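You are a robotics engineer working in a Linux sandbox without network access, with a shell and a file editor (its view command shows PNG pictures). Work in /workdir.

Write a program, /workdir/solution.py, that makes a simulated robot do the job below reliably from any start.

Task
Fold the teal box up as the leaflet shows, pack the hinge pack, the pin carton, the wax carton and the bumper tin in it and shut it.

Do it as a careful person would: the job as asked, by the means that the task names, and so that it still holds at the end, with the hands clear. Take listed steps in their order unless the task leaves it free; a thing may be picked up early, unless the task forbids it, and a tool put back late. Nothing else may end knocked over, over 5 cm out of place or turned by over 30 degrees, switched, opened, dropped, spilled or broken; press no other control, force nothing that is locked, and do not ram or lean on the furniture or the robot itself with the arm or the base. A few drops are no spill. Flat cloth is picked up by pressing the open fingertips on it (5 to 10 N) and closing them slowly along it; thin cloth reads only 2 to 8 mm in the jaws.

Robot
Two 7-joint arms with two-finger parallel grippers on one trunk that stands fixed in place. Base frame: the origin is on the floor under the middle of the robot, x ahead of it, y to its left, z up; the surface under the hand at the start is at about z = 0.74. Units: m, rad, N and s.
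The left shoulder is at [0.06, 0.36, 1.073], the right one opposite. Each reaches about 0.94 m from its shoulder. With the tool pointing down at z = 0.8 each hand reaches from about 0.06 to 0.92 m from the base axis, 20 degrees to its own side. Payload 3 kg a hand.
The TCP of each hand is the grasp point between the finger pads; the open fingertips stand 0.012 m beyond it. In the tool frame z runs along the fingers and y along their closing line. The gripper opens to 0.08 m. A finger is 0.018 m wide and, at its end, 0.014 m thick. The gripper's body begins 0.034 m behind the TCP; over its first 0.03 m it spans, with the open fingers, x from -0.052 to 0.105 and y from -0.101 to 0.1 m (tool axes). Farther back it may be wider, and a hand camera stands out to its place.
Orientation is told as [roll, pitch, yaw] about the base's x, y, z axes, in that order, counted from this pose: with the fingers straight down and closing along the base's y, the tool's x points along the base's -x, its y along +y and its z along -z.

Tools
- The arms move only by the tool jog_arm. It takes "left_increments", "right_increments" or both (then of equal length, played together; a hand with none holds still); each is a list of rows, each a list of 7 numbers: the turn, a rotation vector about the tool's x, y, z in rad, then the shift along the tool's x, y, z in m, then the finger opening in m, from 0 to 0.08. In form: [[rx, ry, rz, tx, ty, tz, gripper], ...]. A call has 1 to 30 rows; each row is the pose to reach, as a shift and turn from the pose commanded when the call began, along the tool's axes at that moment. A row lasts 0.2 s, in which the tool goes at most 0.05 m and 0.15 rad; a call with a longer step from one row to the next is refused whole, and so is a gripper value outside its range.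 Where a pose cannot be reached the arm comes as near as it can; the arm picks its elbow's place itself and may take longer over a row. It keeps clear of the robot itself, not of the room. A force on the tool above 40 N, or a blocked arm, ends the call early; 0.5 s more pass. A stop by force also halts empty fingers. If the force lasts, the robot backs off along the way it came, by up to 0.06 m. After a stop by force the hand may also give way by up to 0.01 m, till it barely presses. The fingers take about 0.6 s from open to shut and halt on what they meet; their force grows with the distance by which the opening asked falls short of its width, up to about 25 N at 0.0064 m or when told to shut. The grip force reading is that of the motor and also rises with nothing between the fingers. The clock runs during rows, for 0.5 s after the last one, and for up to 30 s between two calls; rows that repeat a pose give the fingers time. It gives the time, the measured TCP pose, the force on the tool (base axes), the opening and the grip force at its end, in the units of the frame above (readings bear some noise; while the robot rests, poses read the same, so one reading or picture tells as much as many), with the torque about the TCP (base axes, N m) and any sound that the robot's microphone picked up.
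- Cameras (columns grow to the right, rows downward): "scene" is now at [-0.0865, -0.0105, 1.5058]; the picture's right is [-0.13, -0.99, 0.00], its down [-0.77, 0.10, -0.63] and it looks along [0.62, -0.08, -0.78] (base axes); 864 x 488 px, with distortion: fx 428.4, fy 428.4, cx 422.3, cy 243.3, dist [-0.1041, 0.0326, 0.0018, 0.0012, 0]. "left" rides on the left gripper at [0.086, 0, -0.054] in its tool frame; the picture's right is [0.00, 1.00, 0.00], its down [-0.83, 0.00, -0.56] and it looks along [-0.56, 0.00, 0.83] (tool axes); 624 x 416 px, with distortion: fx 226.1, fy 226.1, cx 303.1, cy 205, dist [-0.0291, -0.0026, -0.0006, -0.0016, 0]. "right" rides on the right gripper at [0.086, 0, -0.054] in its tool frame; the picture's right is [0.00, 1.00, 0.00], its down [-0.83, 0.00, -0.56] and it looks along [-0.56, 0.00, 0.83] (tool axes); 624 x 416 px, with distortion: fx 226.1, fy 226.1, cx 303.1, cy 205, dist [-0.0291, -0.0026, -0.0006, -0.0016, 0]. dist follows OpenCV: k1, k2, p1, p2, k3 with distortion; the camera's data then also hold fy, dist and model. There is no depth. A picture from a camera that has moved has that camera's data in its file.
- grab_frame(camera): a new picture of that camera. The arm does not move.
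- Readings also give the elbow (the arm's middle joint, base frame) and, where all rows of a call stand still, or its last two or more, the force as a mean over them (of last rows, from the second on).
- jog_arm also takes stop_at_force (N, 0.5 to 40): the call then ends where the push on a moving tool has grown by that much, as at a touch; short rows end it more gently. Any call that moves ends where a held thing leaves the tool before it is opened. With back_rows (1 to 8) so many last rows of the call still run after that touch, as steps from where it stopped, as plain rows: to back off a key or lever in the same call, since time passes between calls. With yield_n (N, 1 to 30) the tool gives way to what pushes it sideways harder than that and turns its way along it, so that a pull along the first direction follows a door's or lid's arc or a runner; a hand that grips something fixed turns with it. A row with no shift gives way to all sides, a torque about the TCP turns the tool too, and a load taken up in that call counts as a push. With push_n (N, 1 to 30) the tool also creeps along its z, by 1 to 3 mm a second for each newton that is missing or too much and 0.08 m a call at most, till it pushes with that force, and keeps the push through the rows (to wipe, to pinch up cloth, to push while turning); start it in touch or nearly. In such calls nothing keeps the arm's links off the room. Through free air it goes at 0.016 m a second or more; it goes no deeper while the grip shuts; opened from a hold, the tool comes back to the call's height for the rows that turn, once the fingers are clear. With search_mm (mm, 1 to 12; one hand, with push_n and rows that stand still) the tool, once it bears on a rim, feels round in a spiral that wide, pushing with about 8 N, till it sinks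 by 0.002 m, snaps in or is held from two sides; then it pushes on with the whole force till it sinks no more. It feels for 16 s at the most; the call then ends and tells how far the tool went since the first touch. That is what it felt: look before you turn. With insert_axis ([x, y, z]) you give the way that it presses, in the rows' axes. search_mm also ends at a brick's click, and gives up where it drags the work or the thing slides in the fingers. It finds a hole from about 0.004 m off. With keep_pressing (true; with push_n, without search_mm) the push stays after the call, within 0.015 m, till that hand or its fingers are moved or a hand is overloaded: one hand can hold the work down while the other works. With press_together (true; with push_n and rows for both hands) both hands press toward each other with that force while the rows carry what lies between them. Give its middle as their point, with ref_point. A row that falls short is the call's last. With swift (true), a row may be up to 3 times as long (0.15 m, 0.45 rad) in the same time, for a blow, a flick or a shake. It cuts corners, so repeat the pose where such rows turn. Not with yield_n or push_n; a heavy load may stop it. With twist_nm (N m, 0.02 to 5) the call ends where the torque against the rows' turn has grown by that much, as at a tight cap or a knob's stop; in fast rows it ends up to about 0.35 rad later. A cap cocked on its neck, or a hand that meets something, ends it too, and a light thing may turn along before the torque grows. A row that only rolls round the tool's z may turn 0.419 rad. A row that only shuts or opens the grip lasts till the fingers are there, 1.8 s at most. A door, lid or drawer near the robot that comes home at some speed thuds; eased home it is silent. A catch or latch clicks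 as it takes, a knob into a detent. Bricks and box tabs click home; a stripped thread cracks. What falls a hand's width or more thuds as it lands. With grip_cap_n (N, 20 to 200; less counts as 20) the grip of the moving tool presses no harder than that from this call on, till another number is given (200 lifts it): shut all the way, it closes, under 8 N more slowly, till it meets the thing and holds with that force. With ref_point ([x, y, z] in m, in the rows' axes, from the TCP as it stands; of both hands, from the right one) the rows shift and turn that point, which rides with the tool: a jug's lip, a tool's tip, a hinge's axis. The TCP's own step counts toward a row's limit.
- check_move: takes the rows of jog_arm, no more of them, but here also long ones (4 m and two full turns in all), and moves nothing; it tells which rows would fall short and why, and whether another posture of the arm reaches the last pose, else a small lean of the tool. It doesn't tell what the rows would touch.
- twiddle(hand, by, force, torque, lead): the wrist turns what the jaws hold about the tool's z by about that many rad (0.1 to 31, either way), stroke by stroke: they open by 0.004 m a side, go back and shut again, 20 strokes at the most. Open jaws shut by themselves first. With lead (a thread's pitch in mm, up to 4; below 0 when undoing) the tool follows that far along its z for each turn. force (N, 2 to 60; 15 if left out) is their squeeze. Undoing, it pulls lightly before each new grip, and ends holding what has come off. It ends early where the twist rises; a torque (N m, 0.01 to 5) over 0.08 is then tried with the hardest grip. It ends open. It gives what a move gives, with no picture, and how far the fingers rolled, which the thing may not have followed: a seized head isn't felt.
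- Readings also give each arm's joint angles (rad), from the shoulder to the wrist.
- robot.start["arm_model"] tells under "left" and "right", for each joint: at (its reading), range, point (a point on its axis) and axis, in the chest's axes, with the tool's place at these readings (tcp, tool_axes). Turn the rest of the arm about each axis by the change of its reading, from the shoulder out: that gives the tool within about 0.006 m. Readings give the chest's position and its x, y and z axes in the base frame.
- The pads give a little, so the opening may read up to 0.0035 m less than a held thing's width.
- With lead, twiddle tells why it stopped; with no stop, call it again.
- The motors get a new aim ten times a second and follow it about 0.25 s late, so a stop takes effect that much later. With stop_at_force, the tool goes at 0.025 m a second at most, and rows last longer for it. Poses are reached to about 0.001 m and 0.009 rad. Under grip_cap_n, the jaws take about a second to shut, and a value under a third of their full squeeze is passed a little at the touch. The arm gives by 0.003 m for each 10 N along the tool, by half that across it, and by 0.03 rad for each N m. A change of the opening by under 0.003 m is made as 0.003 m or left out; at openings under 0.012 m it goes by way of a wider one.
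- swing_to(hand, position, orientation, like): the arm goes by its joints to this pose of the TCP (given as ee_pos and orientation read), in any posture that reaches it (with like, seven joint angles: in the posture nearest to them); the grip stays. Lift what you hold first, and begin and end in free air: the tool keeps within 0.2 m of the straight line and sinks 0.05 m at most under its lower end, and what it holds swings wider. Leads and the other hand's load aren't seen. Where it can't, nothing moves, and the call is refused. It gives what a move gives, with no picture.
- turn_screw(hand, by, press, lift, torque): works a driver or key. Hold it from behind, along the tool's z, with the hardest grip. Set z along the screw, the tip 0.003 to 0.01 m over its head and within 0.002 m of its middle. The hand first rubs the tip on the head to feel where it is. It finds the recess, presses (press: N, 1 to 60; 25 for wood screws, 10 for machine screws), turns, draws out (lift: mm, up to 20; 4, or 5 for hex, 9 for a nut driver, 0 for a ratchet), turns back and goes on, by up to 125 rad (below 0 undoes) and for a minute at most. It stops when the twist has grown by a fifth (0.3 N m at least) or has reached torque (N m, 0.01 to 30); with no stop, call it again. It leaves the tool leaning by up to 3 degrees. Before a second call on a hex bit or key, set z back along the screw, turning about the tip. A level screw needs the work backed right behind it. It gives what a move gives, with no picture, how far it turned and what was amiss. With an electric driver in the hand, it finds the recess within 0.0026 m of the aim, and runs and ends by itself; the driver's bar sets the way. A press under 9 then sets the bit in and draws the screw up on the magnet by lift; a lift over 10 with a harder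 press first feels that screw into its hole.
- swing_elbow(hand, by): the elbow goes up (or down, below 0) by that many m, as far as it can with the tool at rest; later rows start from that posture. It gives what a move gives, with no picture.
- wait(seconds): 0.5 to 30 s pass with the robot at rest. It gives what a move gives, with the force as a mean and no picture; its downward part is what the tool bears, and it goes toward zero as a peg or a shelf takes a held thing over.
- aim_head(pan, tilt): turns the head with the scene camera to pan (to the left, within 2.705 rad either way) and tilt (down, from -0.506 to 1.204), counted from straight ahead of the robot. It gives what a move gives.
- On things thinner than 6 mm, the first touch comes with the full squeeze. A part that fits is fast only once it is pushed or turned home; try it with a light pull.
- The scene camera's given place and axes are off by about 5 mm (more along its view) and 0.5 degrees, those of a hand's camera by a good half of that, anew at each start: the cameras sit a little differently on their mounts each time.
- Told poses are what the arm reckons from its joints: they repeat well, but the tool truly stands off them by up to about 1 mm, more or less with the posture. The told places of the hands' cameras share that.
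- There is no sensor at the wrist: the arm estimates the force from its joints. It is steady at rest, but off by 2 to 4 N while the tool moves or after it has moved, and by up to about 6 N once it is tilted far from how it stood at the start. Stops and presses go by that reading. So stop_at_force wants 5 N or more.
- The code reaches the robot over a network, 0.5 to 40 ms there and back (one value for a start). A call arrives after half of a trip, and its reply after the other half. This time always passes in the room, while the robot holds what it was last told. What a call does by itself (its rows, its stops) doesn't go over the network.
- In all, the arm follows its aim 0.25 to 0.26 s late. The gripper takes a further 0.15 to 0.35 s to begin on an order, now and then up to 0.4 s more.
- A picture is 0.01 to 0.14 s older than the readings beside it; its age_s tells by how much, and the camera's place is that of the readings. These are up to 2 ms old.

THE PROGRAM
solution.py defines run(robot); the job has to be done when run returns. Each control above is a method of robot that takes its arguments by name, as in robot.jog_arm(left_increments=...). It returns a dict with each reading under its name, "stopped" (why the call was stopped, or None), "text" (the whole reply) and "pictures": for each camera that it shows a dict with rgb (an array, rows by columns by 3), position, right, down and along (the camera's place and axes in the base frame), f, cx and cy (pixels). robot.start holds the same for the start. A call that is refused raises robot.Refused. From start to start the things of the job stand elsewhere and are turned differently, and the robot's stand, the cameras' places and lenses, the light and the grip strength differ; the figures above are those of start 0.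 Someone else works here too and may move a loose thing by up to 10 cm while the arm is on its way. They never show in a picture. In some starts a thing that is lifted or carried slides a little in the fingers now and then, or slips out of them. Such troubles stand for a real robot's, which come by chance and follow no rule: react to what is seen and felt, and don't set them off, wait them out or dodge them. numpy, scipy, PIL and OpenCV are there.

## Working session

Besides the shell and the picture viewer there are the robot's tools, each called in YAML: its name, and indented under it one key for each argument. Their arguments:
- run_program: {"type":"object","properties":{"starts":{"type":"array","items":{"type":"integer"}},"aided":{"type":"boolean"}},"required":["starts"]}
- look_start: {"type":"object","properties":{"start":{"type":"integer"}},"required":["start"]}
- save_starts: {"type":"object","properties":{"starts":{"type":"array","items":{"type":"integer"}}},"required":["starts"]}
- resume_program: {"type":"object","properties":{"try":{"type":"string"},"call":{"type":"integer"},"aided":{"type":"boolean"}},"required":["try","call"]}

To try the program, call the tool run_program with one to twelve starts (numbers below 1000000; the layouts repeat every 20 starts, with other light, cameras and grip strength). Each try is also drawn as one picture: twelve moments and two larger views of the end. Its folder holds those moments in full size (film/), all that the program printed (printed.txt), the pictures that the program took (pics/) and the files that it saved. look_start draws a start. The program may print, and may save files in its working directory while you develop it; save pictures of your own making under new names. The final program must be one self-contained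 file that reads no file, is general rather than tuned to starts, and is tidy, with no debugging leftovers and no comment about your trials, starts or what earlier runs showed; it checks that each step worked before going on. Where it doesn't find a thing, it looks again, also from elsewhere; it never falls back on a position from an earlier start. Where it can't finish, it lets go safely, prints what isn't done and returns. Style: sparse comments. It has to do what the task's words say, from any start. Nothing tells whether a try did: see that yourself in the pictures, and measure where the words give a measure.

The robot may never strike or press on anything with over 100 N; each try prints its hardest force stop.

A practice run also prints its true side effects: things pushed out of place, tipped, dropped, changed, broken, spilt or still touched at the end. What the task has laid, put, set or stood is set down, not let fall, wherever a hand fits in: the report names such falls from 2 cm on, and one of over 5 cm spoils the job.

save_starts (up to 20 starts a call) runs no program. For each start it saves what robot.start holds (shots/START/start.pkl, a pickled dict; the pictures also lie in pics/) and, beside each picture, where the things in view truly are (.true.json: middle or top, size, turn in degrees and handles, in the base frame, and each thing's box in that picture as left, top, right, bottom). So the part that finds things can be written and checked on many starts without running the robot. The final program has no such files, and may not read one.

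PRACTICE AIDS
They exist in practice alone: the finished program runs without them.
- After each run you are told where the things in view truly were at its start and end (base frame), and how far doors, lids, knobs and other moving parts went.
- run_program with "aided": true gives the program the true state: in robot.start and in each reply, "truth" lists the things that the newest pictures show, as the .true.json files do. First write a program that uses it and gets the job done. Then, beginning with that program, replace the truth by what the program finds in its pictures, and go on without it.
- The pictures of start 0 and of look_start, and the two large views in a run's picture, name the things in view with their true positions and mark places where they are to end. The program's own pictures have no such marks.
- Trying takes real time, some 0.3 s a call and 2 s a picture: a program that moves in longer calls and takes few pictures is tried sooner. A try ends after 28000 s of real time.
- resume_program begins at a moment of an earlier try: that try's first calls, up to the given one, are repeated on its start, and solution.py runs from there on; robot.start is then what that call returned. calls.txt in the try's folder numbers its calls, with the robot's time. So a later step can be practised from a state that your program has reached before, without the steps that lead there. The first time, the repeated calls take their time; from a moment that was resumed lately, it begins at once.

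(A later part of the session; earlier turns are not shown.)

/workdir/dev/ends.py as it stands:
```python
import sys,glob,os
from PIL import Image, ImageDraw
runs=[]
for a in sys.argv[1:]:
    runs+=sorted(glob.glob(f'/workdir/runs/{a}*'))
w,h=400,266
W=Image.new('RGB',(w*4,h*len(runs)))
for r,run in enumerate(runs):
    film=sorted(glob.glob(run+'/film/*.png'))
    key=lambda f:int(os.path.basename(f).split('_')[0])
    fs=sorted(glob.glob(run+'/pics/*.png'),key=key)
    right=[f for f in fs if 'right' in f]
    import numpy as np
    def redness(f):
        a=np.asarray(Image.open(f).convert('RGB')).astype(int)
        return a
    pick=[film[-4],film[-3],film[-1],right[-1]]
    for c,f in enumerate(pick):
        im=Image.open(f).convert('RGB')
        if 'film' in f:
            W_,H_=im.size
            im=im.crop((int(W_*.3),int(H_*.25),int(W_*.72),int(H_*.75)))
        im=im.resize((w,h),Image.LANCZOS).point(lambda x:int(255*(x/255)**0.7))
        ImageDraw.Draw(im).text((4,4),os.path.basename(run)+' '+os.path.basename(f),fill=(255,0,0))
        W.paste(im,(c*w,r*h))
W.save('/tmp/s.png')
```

View /tmp/s.png

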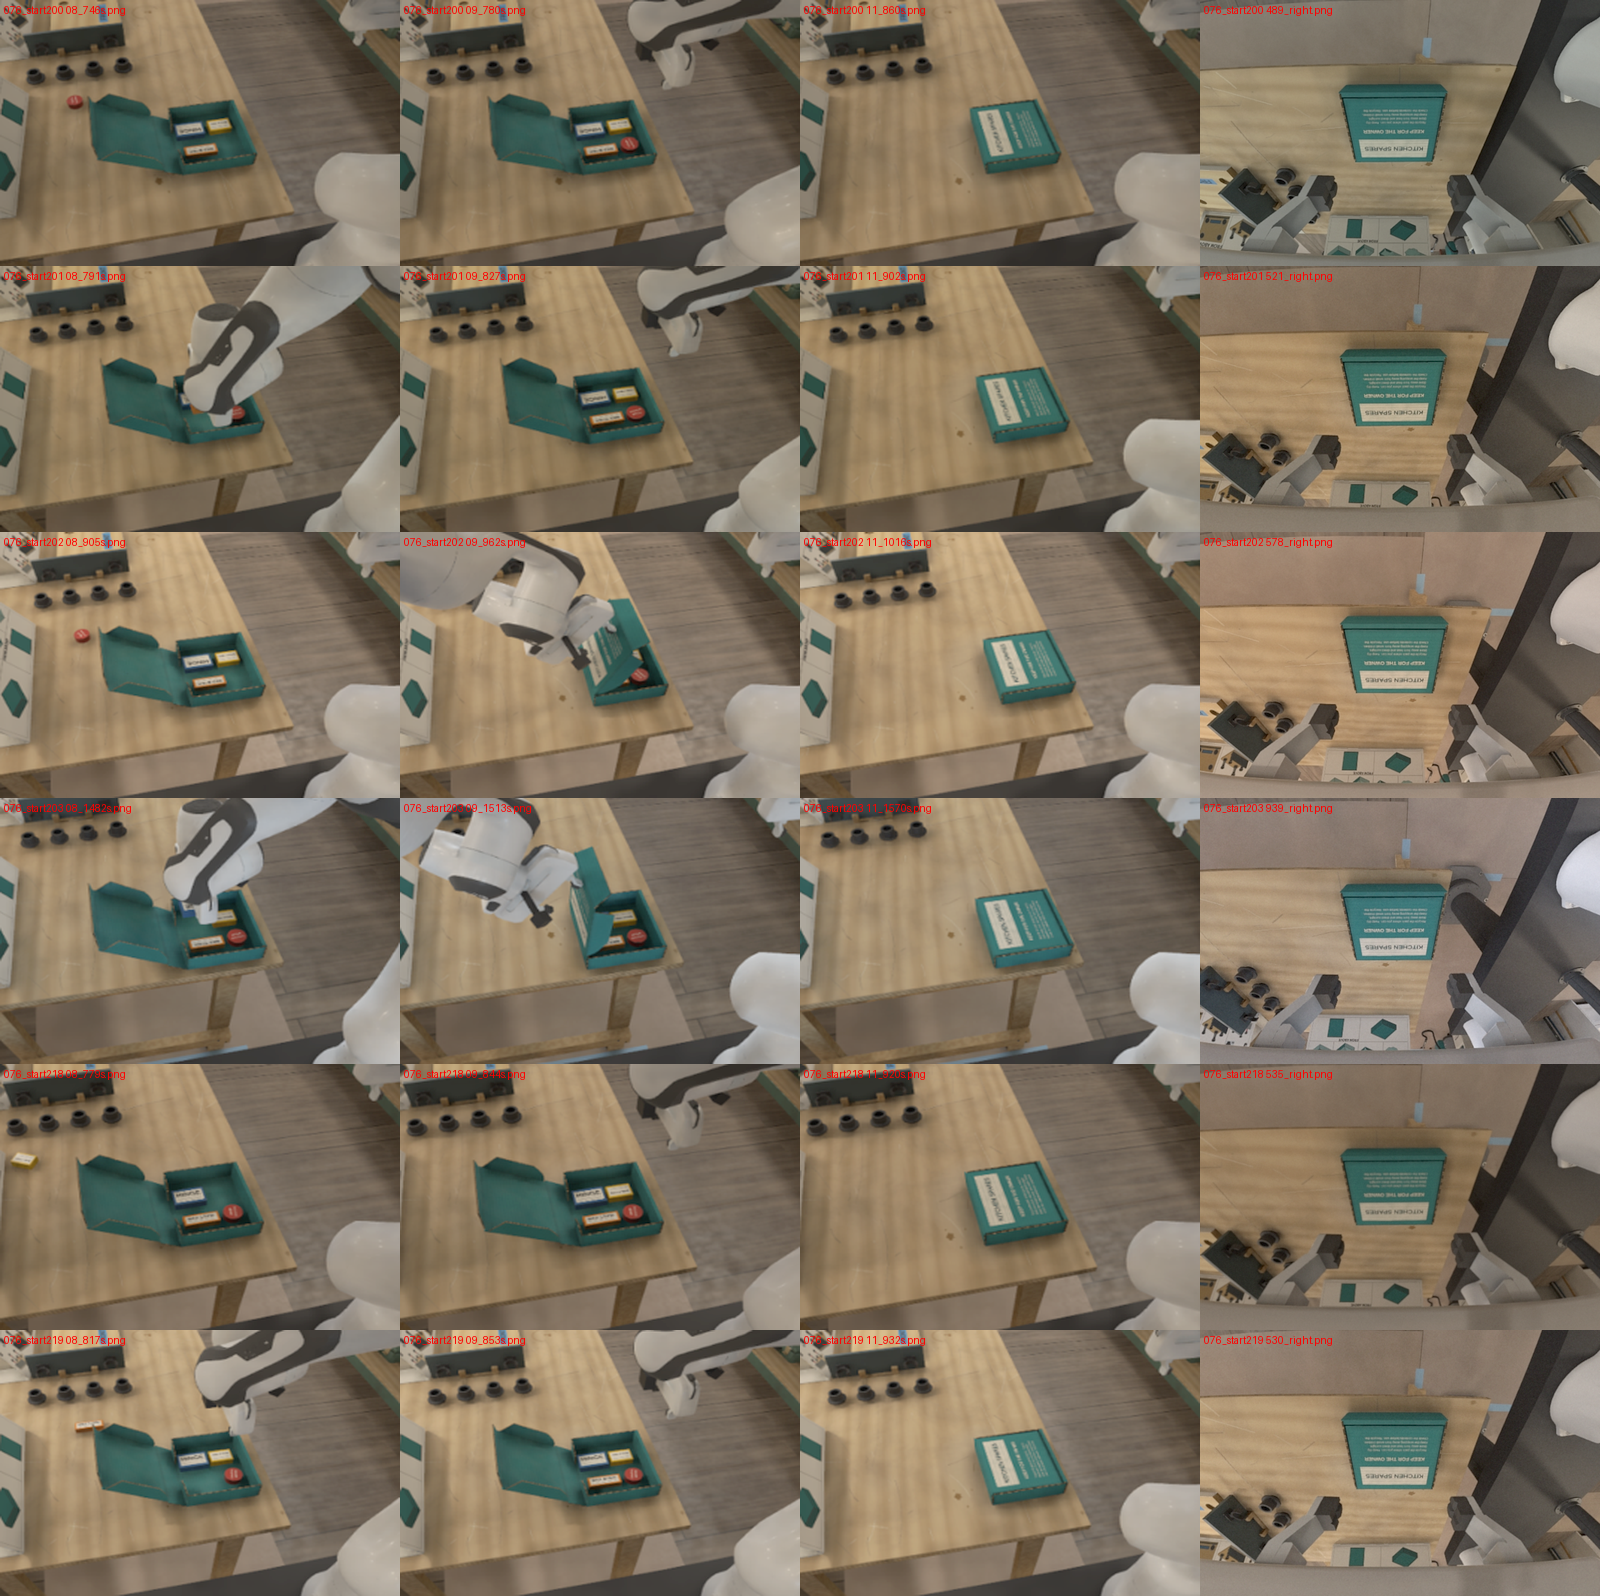

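run_program:
  starts: [204,205,206,207,208,209,210]

```text
start 204: the program ran to its end; ended at 916 s after 480 calls; force stops 0; side effects: none; picture: runs/077_start204/film.png
truly, at the start (base frame, m): teal box middle [0.506, -0.316, 0.742], turned -13.0 degrees; hinge pack middle [0.612, -0.137, 0.753], turned 154.0 degrees; teal box inside top [0.506, -0.314, 0.743], turned -13.0 degrees; pin carton middle [0.709, -0.141, 0.752], turned 125.0 degrees; wax carton middle [0.709, 0.007, 0.749], turned 167.0 degrees; bumper tin middle [0.667, 0.09, 0.75], turned -23.0 degrees; leaflet middle [0.497, 0.252, 0.873], turned 0.0 degrees; teal box lid flap middle [0.577, -0.005, 0.741], turned to 0.0 degrees (shut 90.0, open 0.0); teal box front wall middle [0.481, -0.424, 0.742], turned to -0.0 degrees (shut 90.0, open 0.0); teal box left lid wing middle [0.447, -0.076, 0.741], turned to 0.0 degrees (shut 90.0, open 0.0); teal box wall top middle [0.475, -0.451, 0.742], turned to -0.0 degrees (shut 90.0, open 0.0); teal box lid middle [0.554, -0.104, 0.741], turned to 0.0 degrees (shut 90.0, open 0.0); teal box inner wall middle [0.468, -0.478, 0.741], turned to -0.0 degrees (shut 90.0, open 0.0); teal box left front ear middle [0.363, -0.398, 0.742], turned to -0.0 degrees (shut 90.0, open 0.0); leg socket middle [0.795, 0.128, 0.76], turned 0.0 degrees; teal box left side middle [0.388, -0.289, 0.742], turned to -0.0 degrees (shut 90.0, open 0.0)
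truly, at the end (base frame, m): teal box middle [0.458, -0.304, 0.741], turned 0.0 degrees; hinge pack middle [0.491, -0.266, 0.753], turned 91.0 degrees; teal box inside top [0.458, -0.303, 0.743], turned 0.0 degrees; pin carton middle [0.494, -0.339, 0.753], turned 90.0 degrees; wax carton middle [0.419, -0.273, 0.752], turned 90.0 degrees; bumper tin middle [0.425, -0.346, 0.753], turned -23.0 degrees; leaflet middle [0.497, 0.252, 0.873], turned 0.0 degrees; teal box wall top middle [0.459, -0.388, 0.791], turned to 83.3 degrees (shut 90.0, open 0.0); teal box front wall middle [0.459, -0.391, 0.766], turned to 89.4 degrees (shut 90.0, open 0.0); teal box left front ear middle [0.391, -0.388, 0.766], turned to 89.6 degrees (shut 90.0, open 0.0); teal box inner wall middle [0.458, -0.384, 0.767], turned to 95.8 degrees (shut 90.0, open 0.0); teal box lid flap middle [0.458, -0.38, 0.767], turned to 86.1 degrees (shut 90.0, open 0.0); teal box right front ear middle [0.526, -0.387, 0.766], turned to 89.6 degrees (shut 90.0, open 0.0); teal box lid middle [0.458, -0.297, 0.789], turned to 93.6 degrees (shut 90.0, open 0.0); teal box left lid wing middle [0.366, -0.301, 0.77], turned to 91.2 degrees (shut 90.0, open 0.0); teal box left side middle [0.361, -0.305, 0.766], turned to 89.4 degrees (shut 90.0, open 0.0)
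truly, parts that move: teal box lid flap turns from 90 (shut) to 0 (open) degrees: 0 at the start, 0 to 105.9 on the way, 86.1 at the end; teal box front wall turns from 90 (shut) to 0 (open) degrees: -0 at the start, -9.2 to 91 on the way, 89.4 at the end; teal box left lid wing turns from 90 (shut) to 0 (open) degrees: 0 at the start, 0 to 154.4 on the way, 91.2 at the end; teal box wall top turns from 90 (shut) to 0 (open) degrees: -0 at the start, -11.6 to 98.4 on the way, 83.3 at the end; teal box lid turns from 90 (shut) to 0 (open) degrees: 0 at the start, -1.6 to 93.6 on the way, 93.6 at the end; teal box inner wall turns from 90 (shut) to 0 (open) degrees: -0 at the start, -12 to 109.1 on the way, 95.8 at the end; teal box left front ear turns from 90 (shut) to 0 (open) degrees: -0 at the start, -1.7 to 135.3 on the way, 89.6 at the end; teal box left side turns from 90 (shut) to 0 (open) degrees: -0 at the start, -0 to 135.4 on the way, 89.4 at the end
The box is folded, packed and shut.

start 205: the program ran to its end; ended at 940 s after 486 calls; force stops 0; side effects: none; picture: runs/077_start205/film.png
truly, at the start (base frame, m): teal box middle [0.389, -0.187, 0.741], turned -8.0 degrees; hinge pack middle [0.623, -0.119, 0.75], turned -13.0 degrees; teal box inside top [0.39, -0.185, 0.743], turned -8.0 degrees; pin carton middle [0.68, 0.118, 0.75], turned -75.0 degrees; wax carton middle [0.604, -0.031, 0.749], turned -86.0 degrees; bumper tin middle [0.713, -0.069, 0.75], turned -57.0 degrees; teal box right front ear middle [0.493, -0.316, 0.741], turned to -0.0 degrees (shut 90.0, open 0.0); teal box right side middle [0.509, -0.204, 0.741], turned to 0.0 degrees (shut 90.0, open 0.0); teal box wall top middle [0.369,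 -0.325, 0.741], turned to -0.0 degrees (shut 90.0, open 0.0); teal box front wall middle [0.373, -0.297, 0.741], turned to -0.0 degrees (shut 90.0, open 0.0); teal box inner wall middle [0.365, -0.352, 0.741], turned to -0.0 degrees (shut 90.0, open 0.0); leg socket middle [0.795, 0.092, 0.76], turned 0.0 degrees; leg socket middle [0.795, 0.178, 0.76], turned 0.0 degrees; teal box right lid wing middle [0.531, 0.015, 0.741], turned to 0.0 degrees (shut 90.0, open 0.0); leaflet middle [0.467, 0.308, 0.873], turned 2.0 degrees; leg socket middle [0.795, 0.006, 0.76], turned 0.0 degrees
truly, at the end (base frame, m): teal box middle [0.457, -0.229, 0.741], turned 0.0 degrees; hinge pack middle [0.49, -0.19, 0.753], turned -89.0 degrees; teal box inside top [0.457, -0.227, 0.743], turned 0.0 degrees; pin carton middle [0.494, -0.263, 0.753], turned -90.0 degrees; wax carton middle [0.419, -0.203, 0.752], turned -89.0 degrees; bumper tin middle [0.423, -0.271, 0.753], turned -11.0 degrees; leaflet middle [0.467, 0.308, 0.873], turned 2.0 degrees; teal box wall top middle [0.457, -0.313, 0.791], turned to 83.7 degrees (shut 90.0, open 0.0); teal box front wall middle [0.457, -0.316, 0.766], turned to 89.4 degrees (shut 90.0, open 0.0); teal box left front ear middle [0.39, -0.313, 0.766], turned to 89.6 degrees (shut 90.0, open 0.0); teal box inner wall middle [0.457, -0.309, 0.767], turned to 95.4 degrees (shut 90.0, open 0.0); teal box lid flap middle [0.457, -0.304, 0.766], turned to 85.8 degrees (shut 90.0, open 0.0); teal box right front ear middle [0.525, -0.312, 0.766], turned to 89.6 degrees (shut 90.0, open 0.0); teal box lid middle [0.456, -0.222, 0.788], turned to 93.9 degrees (shut 90.0, open 0.0); teal box left lid wing middle [0.365, -0.225, 0.769], turned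 to 92.4 degrees (shut 90.0, open 0.0); teal box left side middle [0.36, -0.23, 0.766], turned to 89.5 degrees (shut 90.0, open 0.0)
truly, parts that move: teal box right front ear turns from 90 (shut) to 0 (open) degrees: -0 at the start, -2.1 to 135.3 on the way, 89.6 at the end; teal box right side turns from 90 (shut) to 0 (open) degrees: 0 at the start, 0 to 135.9 on the way, 89.5 at the end; teal box wall top turns from 90 (shut) to 0 (open) degrees: -0 at the start, -11.7 to 97.6 on the way, 83.7 at the end; teal box front wall turns from 90 (shut) to 0 (open) degrees: -0 at the start, -9.2 to 91.3 on the way, 89.4 at the end; teal box inner wall turns from 90 (shut) to 0 (open) degrees: -0 at the start, -12.1 to 109.2 on the way, 95.4 at the end; teal box right lid wing turns from 90 (shut) to 0 (open) degrees: 0 at the start, -0.5 to 151.2 on the way, 89.6 at the end; teal box right back ear turns from 90 (shut) to 0 (open) degrees: 0 at the start, -2.2 to 149.2 on the way, 89.4 at the end; teal box left front ear turns from 90 (shut) to 0 (open) degrees: -0 at the start, -3.3 to 135.1 on the way, 89.6 at the end
The box is folded, packed and shut.

start 206: the program ran to its end; ended at 1043 s after 545 calls; force stops 0; side effects: none; picture: runs/077_start206/film.png
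truly, at the start (base frame, m): teal box middle [0.469, -0.131, 0.741], turned -33.0 degrees; hinge pack middle [0.715, -0.188, 0.75], turned 134.0 degrees; teal box inside top [0.47, -0.13, 0.743], turned -33.0 degrees; pin carton middle [0.785, -0.05, 0.75], turned -152.0 degrees; wax carton middle [0.713, 0.023, 0.752], turned -177.0 degrees; bumper tin middle [0.762, 0.148, 0.75], turned -102.0 degrees; leaflet middle [0.567, 0.299, 0.873], turned -1.0 degrees; teal box left lid wing middle [0.496, 0.114, 0.741], turned to 0.0 degrees (shut 90.0, open 0.0); teal box left back ear middle [0.428, 0.028, 0.741], turned to 0.0 degrees (shut 90.0, open 0.0); teal box lid middle [0.588, 0.051, 0.741], turned to 0.0 degrees (shut 90.0, open 0.0); teal box lid flap middle [0.643, 0.137, 0.741], turned to 0.0 degrees (shut 90.0, open 0.0); teal box right front ear middle [0.51, -0.291, 0.741], turned to 0.0 degrees (shut 90.0, open 0.0); teal box right side middle [0.571, -0.197, 0.741], turned to 0.0 degrees (shut 90.0, open 0.0); teal box back wall middle [0.53, -0.038, 0.741], turned to -0.0 degrees (shut 90.0, open 0.0); teal box front wall middle [0.409, -0.224, 0.741], turned to -0.0 degrees (shut 90.0, open 0.0); teal box wall top middle [0.394, -0.248, 0.741], turned to 0.0 degrees (shut 90.0, open 0.0)
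truly, at the end (base frame, m): teal box inside top [0.457, -0.228, 0.743], turned 0.0 degrees; bumper tin middle [0.424, -0.273, 0.753], turned -101.0 degrees; leaflet middle [0.567, 0.299, 0.873], turned -1.0 degrees; teal box wall top middle [0.458, -0.314, 0.791], turned to 83.6 degrees (shut 90.0, open 0.0); teal box front wall middle [0.458, -0.317, 0.766], turned to 89.4 degrees (shut 90.0, open 0.0); teal box inner wall middle [0.458, -0.31, 0.767], turned to 95.5 degrees (shut 90.0, open 0.0); teal box lid flap middle [0.458, -0.305, 0.767], turned to 85.9 degrees (shut 90.0, open 0.0); teal box lid middle [0.457, -0.223, 0.789], turned to 93.8 degrees (shut 90.0, open 0.0); teal box left lid wing middle [0.366, -0.227, 0.77], turned to 90.3 degrees (shut 90.0, open 0.0); teal box left side middle [0.361, -0.231, 0.766], turned to 89.5 degrees (shut 90.0, open 0.0); teal box right side middle [0.554, -0.229, 0.766], turned to 89.5 degrees (shut 90.0, open 0.0)
truly, parts that move: teal box left lid wing turns from 90 (shut) to 0 (open) degrees: 0 at the start, 0 to 152.6 on the way, 90.3 at the end; teal box left back ear turns from 90 (shut) to 0 (open) degrees: 0 at the start, -2.3 to 148.8 on the way, 89.4 at the end; teal box lid turns from 90 (shut) to 0 (open) degrees: 0 at the start, -1.6 to 93.8 on the way, 93.8 at the end; teal box lid flap turns from 90 (shut) to 0 (open) degrees: 0 at the start, 0 to 107 on the way, 85.9 at the end; teal box right front ear turns from 90 (shut) to 0 (open) degrees: 0 at the start, -2.9 to 135 on the way, 89.6 at the end; teal box right side turns from 90 (shut) to 0 (open) degrees: 0 at the start, 0 to 136.6 on the way, 89.5 at the end; teal box back wall turns from 90 (shut) to 0 (open) degrees: -0 at the start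, -2.7 to 90.5 on the way, 87.5 at the end; teal box front wall turns from 90 (shut) to 0 (open) degrees: -0 at the start, -9.2 to 91.4 on the way, 89.4 at the end
Trouble in the step "pack the things": stopped in row 7 (right hand): the held thing left the tool; the commanded pose is now the measured one
The box is folded, packed and shut.

start 207: the program ran to its end; ended at 1015 s after 546 calls; force stops 0; side effects: none; picture: runs/077_start207/film.png
truly, at the start (base frame, m): teal box middle [0.534, -0.147, 0.741], turned 35.0 degrees; hinge pack middle [0.788, -0.14, 0.75], turned 114.0 degrees; teal box inside top [0.533, -0.146, 0.743], turned 35.0 degrees; pin carton middle [0.761, 0.092, 0.75], turned 79.0 degrees; wax carton middle [0.726, -0.046, 0.749], turned 139.0 degrees; bumper tin middle [0.605, 0.125, 0.75], turned 99.0 degrees; leaflet middle [0.561, 0.3, 0.873], turned 2.0 degrees; teal box left front ear middle [0.499, -0.308, 0.741], turned to -0.0 degrees (shut 90.0, open 0.0); teal box inner wall middle [0.629, -0.284, 0.741], turned to -0.0 degrees (shut 90.0, open 0.0); teal box wall top middle [0.613, -0.261, 0.741], turned to -0.0 degrees (shut 90.0, open 0.0); teal box front wall middle [0.597, -0.238, 0.741], turned to -0.0 degrees (shut 90.0, open 0.0); teal box left side middle [0.434, -0.216, 0.741], turned to 0.0 degrees (shut 90.0, open 0.0); teal box right front ear middle [0.697, -0.17, 0.741], turned to -0.0 degrees (shut 90.0, open 0.0); teal box right lid wing middle [0.498, 0.097, 0.741], turned to 0.0 degrees (shut 90.0, open 0.0); teal box right back ear middle [0.569, 0.013, 0.741], turned to 0.0 degrees (shut 90.0, open 0.0); teal box right side middle [0.633, -0.078, 0.741], turned to 0.0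 degrees (shut 90.0, open 0.0)
truly, at the end (base frame, m): teal box inside top [0.452, -0.243, 0.743], turned 1.0 degrees; pin carton middle [0.489, -0.279, 0.753], turned 91.0 degrees; leaflet middle [0.561, 0.3, 0.873], turned 2.0 degrees; teal box wall top middle [0.453, -0.328, 0.791], turned to 84.4 degrees (shut 90.0, open 0.0); teal box front wall middle [0.454, -0.331, 0.766], turned to 89.4 degrees (shut 90.0, open 0.0); teal box inner wall middle [0.453, -0.324, 0.767], turned to 94.7 degrees (shut 90.0, open 0.0); teal box lid flap middle [0.453, -0.319, 0.767], turned to 86.0 degrees (shut 90.0, open 0.0); teal box lid middle [0.452, -0.237, 0.789], turned to 93.7 degrees (shut 90.0, open 0.0); teal box left lid wing middle [0.361, -0.241, 0.77], turned to 90.9 degrees (shut 90.0, open 0.0); teal box left side middle [0.356, -0.245, 0.766], turned to 89.4 degrees (shut 90.0, open 0.0); teal box right side middle [0.549, -0.243, 0.766], turned to 89.4 degrees (shut 90.0, open 0.0)
truly, parts that move: teal box left front ear turns from 90 (shut) to 0 (open) degrees: -0 at the start, -1.9 to 135.3 on the way, 89.6 at the end; teal box inner wall turns from 90 (shut) to 0 (open) degrees: -0 at the start, -12.1 to 108.6 on the way, 94.7 at the end; teal box wall top turns from 90 (shut) to 0 (open) degrees: -0 at the start, -11.8 to 98 on the way, 84.4 at the end; teal box front wall turns from 90 (shut) to 0 (open) degrees: -0 at the start, -9.3 to 91.1 on the way, 89.4 at the end; teal box left side turns from 90 (shut) to 0 (open) degrees: 0 at the start, -0.2 to 135.8 on the way, 89.4 at the end; teal box right front ear turns from 90 (shut) to 0 (open) degrees: -0 at the start, -1.7 to 135.2 on the way, 89.6 at the end; teal box right lid wing turns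 from 90 (shut) to 0 (open) degrees: 0 at the start, -0.5 to 155.9 on the way, 92.7 at the end; teal box right back ear turns from 90 (shut) to 0 (open) degrees: 0 at the start, -1.8 to 148.6 on the way, 89.4 at the end
Clearing the table: stopped in row 1 (right hand): the held thing left the tool; the commanded pose is now the measured one
Trouble in the step "fold the wings and the flap": stopped in row 6 (right hand): the held thing left the tool; the commanded pose is now the measured one
The box is folded, packed and shut.

start 208: the program ran to its end; ended at 976 s after 522 calls; force stops 1, the hardest at 43 N; side effects: none; picture: runs/077_start208/film.png
truly, at the start (base frame, m): teal box middle [0.49, -0.053, 0.741], turned 39.0 degrees; hinge pack middle [0.744, 0.177, 0.75], turned 111.0 degrees; teal box inside top [0.489, -0.051, 0.743], turned 39.0 degrees; pin carton middle [0.698, 0.022, 0.75], turned 3.0 degrees; wax carton middle [0.606, 0.153, 0.749], turned -40.0 degrees; bumper tin middle [0.762, -0.064, 0.75], turned 142.0 degrees; leaflet middle [0.536, 0.348, 0.873], turned -3.0 degrees; teal box left front ear middle [0.465, -0.216, 0.741], turned to -0.0 degrees (shut 90.0, open 0.0); teal box inner wall middle [0.594, -0.183, 0.741], turned to -0.0 degrees (shut 90.0, open 0.0); teal box wall top middle [0.577, -0.162, 0.741], turned to -0.0 degrees (shut 90.0, open 0.0); teal box front wall middle [0.559, -0.14, 0.741], turned to -0.0 degrees (shut 90.0, open 0.0); teal box left side middle [0.395, -0.128, 0.741], turned to 0.0 degrees (shut 90.0, open 0.0); teal box right lid wing middle [0.439, 0.189, 0.741], turned to 0.0 degrees (shut 90.0, open 0.0); teal box right front ear middle [0.655, -0.065, 0.741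], turned to -0.0 degrees (shut 90.0, open 0.0); teal box right back ear middle [0.515, 0.109, 0.741], turned to 0.0 degrees (shut 90.0, open 0.0); teal box right side middle [0.585, 0.023, 0.741], turned to 0.0 degrees (shut 90.0, open 0.0)
truly, at the end (base frame, m): hinge pack middle [0.492, -0.193, 0.753], turned 91.0 degrees; teal box inside top [0.456, -0.23, 0.743], turned 0.0 degrees; leaflet middle [0.536, 0.348, 0.873], turned -3.0 degrees; teal box wall top middle [0.457, -0.315, 0.791], turned to 82.8 degrees (shut 90.0, open 0.0); teal box front wall middle [0.457, -0.319, 0.766], turned to 89.5 degrees (shut 90.0, open 0.0); teal box inner wall middle [0.457, -0.311, 0.767], turned to 96.3 degrees (shut 90.0, open 0.0); teal box lid flap middle [0.457, -0.307, 0.767], turned to 86.0 degrees (shut 90.0, open 0.0); teal box lid middle [0.456, -0.225, 0.789], turned to 93.7 degrees (shut 90.0, open 0.0); teal box left lid wing middle [0.364, -0.228, 0.77], turned to 89.3 degrees (shut 90.0, open 0.0); teal box left side middle [0.36, -0.232, 0.766], turned to 89.4 degrees (shut 90.0, open 0.0); teal box right side middle [0.553, -0.231, 0.766], turned to 89.4 degrees (shut 90.0, open 0.0)
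truly, parts that move: teal box left front ear turns from 90 (shut) to 0 (open) degrees: -0 at the start, -8.9 to 135.3 on the way, 89.6 at the end; teal box inner wall turns from 90 (shut) to 0 (open) degrees: -0 at the start, -11.8 to 110.7 on the way, 96.3 at the end; teal box wall top turns from 90 (shut) to 0 (open) degrees: -0 at the start, -11.5 to 98.5 on the way, 82.8 at the end; teal box front wall turns from 90 (shut) to 0 (open) degrees: -0 at the start, -9.1 to 91.1 on the way, 89.5 at the end; teal box left side turns from 90 (shut) to 0 (open) degrees: 0 at the start, -0.2 to 136.6 on the way, 89.4 at the end; teal box right lid wing turns from 90 (shut) to 0 (open) degrees: 0 at the start, -0.6 to 144.9 on the way, 87.6 at the end; teal box right front ear turns from 90 (shut) to 0 (open) degrees: -0 at the start, -1.4 to 135.4 on the way, 89.6 at the end; teal box right back ear turns from 90 (shut) to 0 (open) degrees: 0 at the start, -1 to 147.6 on the way, 89.5 at the end
Trouble in the step "roll the front wall in": stopped in row 7 (right hand): the force on the tool passed its limit at 43 N (the readings are from after the stop); the commanded pose is now the measured one
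The box is folded, packed and shut.

start 209: the program ran to its end; ended at 995 s after 538 calls; force stops 0; side effects: none; picture: runs/077_start209/film.png
truly, at the start (base frame, m): teal box middle [0.396, -0.238, 0.741], turned -29.0 degrees; hinge pack middle [0.643, -0.247, 0.75], turned -147.0 degrees; teal box inside top [0.397, -0.236, 0.743], turned -29.0 degrees; pin carton middle [0.59, -0.11, 0.753], turned 105.0 degrees; wax carton middle [0.689, -0.125, 0.749], turned -175.0 degrees; bumper tin middle [0.723, 0.008, 0.75], turned 169.0 degrees; teal box right side middle [0.502, -0.296, 0.741], turned to 0.0 degrees (shut 90.0, open 0.0); teal box front wall middle [0.342, -0.335, 0.741], turned to -0.0 degrees (shut 90.0, open 0.0); teal box left lid wing middle [0.405, 0.009, 0.741], turned to 0.0 degrees (shut 90.0, open 0.0); teal box right front ear middle [0.448, -0.395, 0.741], turned to 0.0 degrees (shut 90.0, open 0.0); teal box wall top middle [0.329, -0.36, 0.741], turned to -0.0 degrees (shut 90.0, open 0.0); leaflet middle [0.532, 0.242, 0.873], turned -1.0 degrees; teal box inner wall middle [0.316, -0.384, 0.741], turned to -0.0 degrees (shut 90.0, open 0.0); teal box lid middle [0.5, -0.047, 0.741], turned to 0.0 degrees (shut 90.0, open 0.0); teal box left back ear middle [0.343, -0.083, 0.741], turned to 0.0 degrees (shut 90.0, open 0.0); teal box back wall middle [0.449, -0.14, 0.741], turned to -0.0 degrees (shut 90.0, open 0.0)
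truly, at the end (base frame, m): teal box middle [0.456, -0.302, 0.741], turned -1.0 degrees; hinge pack middle [0.491, -0.261, 0.753], turned -90.0 degrees; teal box inside top [0.456, -0.3, 0.743], turned -1.0 degrees; pin carton middle [0.493, -0.339, 0.753], turned 89.0 degrees; wax carton middle [0.419, -0.271, 0.752], turned -91.0 degrees; bumper tin middle [0.423, -0.345, 0.753], turned -117.0 degrees; teal box wall top middle [0.455, -0.386, 0.791], turned to 82.0 degrees (shut 90.0, open 0.0); leaflet middle [0.532, 0.242, 0.873], turned -1.0 degrees; teal box front wall middle [0.455, -0.389, 0.766], turned to 89.5 degrees (shut 90.0, open 0.0); teal box left front ear middle [0.388, -0.385, 0.766], turned to 89.6 degrees (shut 90.0, open 0.0); teal box inner wall middle [0.455, -0.382, 0.767], turned to 97.1 degrees (shut 90.0, open 0.0); teal box lid flap middle [0.455, -0.377, 0.767], turned to 86.1 degrees (shut 90.0, open 0.0); teal box right front ear middle [0.523, -0.386, 0.766], turned to 89.6 degrees (shut 90.0, open 0.0); teal box lid middle [0.456, -0.295, 0.789], turned to 93.7 degrees (shut 90.0, open 0.0); teal box left lid wing middle [0.364, -0.297, 0.77], turned to 89.0 degrees (shut 90.0, open 0.0); teal box left side middle [0.359, -0.301, 0.766], turned to 89.4 degrees (shut 90.0, open 0.0)
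truly, parts that move: teal box right side turns from 90 (shut) to 0 (open) degrees: 0 at the start, 0 to 135.3 on the way, 89.4 at the end; teal box front wall turns from 90 (shut) to 0 (open) degrees: -0 at the start, -9.3 to 91.2 on the way, 89.5 at the end; teal box left lid wing turns from 90 (shut) to 0 (open) degrees: 0 at the start, 0 to 150.3 on the way, 89 at the end; teal box right front ear turns from 90 (shut) to 0 (open) degrees: 0 at the start, -1.5 to 135 on the way, 89.6 at the end; teal box wall top turns from 90 (shut) to 0 (open) degrees: -0 at the start, -11.8 to 97 on the way, 82 at the end; teal box inner wall turns from 90 (shut) to 0 (open) degrees: -0 at the start, -12.1 to 109.2 on the way, 97.1 at the end; teal box lid turns from 90 (shut) to 0 (open) degrees: 0 at the start, -1.6 to 93.7 on the way, 93.7 at the end; teal box left back ear turns from 90 (shut) to 0 (open) degrees: 0 at the start, -0.8 to 150.2 on the way, 89.4 at the end
The box is folded, packed and shut.

start 210: the program ran to its end; ended at 1051 s after 559 calls; force stops 0; side effects: none; picture: runs/077_start210/film.png
truly, at the start (base frame, m): teal box middle [0.368, -0.243, 0.741], turned -7.0 degrees; hinge pack middle [0.625, -0.039, 0.75], turned -121.0 degrees; teal box inside top [0.368, -0.241, 0.743], turned -7.0 degrees; pin carton middle [0.694, 0.056, 0.75], turned 113.0 degrees; wax carton middle [0.655, -0.181, 0.749], turned -129.0 degrees; bumper tin middle [0.585, 0.05, 0.75], turned 8.0 degrees; leaflet middle [0.52, 0.239, 0.873], turned -3.0 degrees; teal box right front ear middle [0.474, -0.37, 0.741], turned to -0.0 degrees (shut 90.0, open 0.0); teal box right side middle [0.488, -0.258, 0.741], turned to 0.0 degrees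 (shut 90.0, open 0.0); teal box lid flap middle [0.407, 0.073, 0.741], turned to 0.0 degrees (shut 90.0, open 0.0); teal box front wall middle [0.354, -0.353, 0.741], turned to -0.0 degrees (shut 90.0, open 0.0); teal box wall top middle [0.351, -0.381, 0.741], turned to -0.0 degrees (shut 90.0, open 0.0); teal box inner wall middle [0.347, -0.408, 0.741], turned to -0.0 degrees (shut 90.0, open 0.0); teal box right lid wing middle [0.505, -0.038, 0.741], turned to 0.0 degrees (shut 90.0, open 0.0); teal box lid middle [0.395, -0.027, 0.741], turned to 0.0 degrees (shut 90.0, open 0.0); teal box right back ear middle [0.502, -0.148, 0.741], turned to 0.0 degrees (shut 90.0, open 0.0)
truly, at the end (base frame, m): teal box middle [0.459, -0.294, 0.741], turned 1.0 degrees; hinge pack middle [0.492, -0.253, 0.753], turned -88.0 degrees; teal box inside top [0.459, -0.292, 0.743], turned 1.0 degrees; pin carton middle [0.496, -0.329, 0.753], turned 92.0 degrees; wax carton middle [0.42, -0.265, 0.752], turned -89.0 degrees; bumper tin middle [0.426, -0.338, 0.753], turned 11.0 degrees; leaflet middle [0.52, 0.239, 0.873], turned -3.0 degrees; teal box wall top middle [0.461, -0.377, 0.791], turned to 84.2 degrees (shut 90.0, open 0.0); teal box left front ear middle [0.394, -0.379, 0.766], turned to 89.6 degrees (shut 90.0, open 0.0); teal box front wall middle [0.461, -0.381, 0.766], turned to 89.4 degrees (shut 90.0, open 0.0); teal box inner wall middle [0.461, -0.374, 0.767], turned to 94.9 degrees (shut 90.0, open 0.0); teal box lid flap middle [0.461, -0.369, 0.767], turned to 86.0 degrees (shut 90.0, open 0.0); teal box right front ear middle [0.529, -0.376, 0.766], turned to 89.6 degrees (shut 90.0, open 0.0); teal box lid middle [0.459, -0.287, 0.789], turned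 to 93.7 degrees (shut 90.0, open 0.0); teal box left lid wing middle [0.367, -0.291, 0.77], turned to 89.3 degrees (shut 90.0, open 0.0); teal box left side middle [0.363, -0.296, 0.766], turned to 89.4 degrees (shut 90.0, open 0.0)
truly, parts that move: teal box right front ear turns from 90 (shut) to 0 (open) degrees: -0 at the start, -2.8 to 135 on the way, 89.6 at the end; teal box right side turns from 90 (shut) to 0 (open) degrees: 0 at the start, -0.1 to 136.4 on the way, 89 at the end; teal box lid flap turns from 90 (shut) to 0 (open) degrees: 0 at the start, 0 to 108.1 on the way, 86 at the end; teal box front wall turns from 90 (shut) to 0 (open) degrees: -0 at the start, -9.1 to 91.1 on the way, 89.4 at the end; teal box wall top turns from 90 (shut) to 0 (open) degrees: -0 at the start, -11.6 to 98.3 on the way, 84.2 at the end; teal box inner wall turns from 90 (shut) to 0 (open) degrees: -0 at the start, -12 to 108.9 on the way, 94.9 at the end; teal box right lid wing turns from 90 (shut) to 0 (open) degrees: 0 at the start, -0.3 to 150.2 on the way, 88.9 at the end; teal box lid turns from 90 (shut) to 0 (open) degrees: 0 at the start, -1.5 to 93.7 on the way, 93.7 at the end
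The box is folded, packed and shut.
```

```bash
cd /workdir; python dev/ends.py 077
```

```text
(no output)
```

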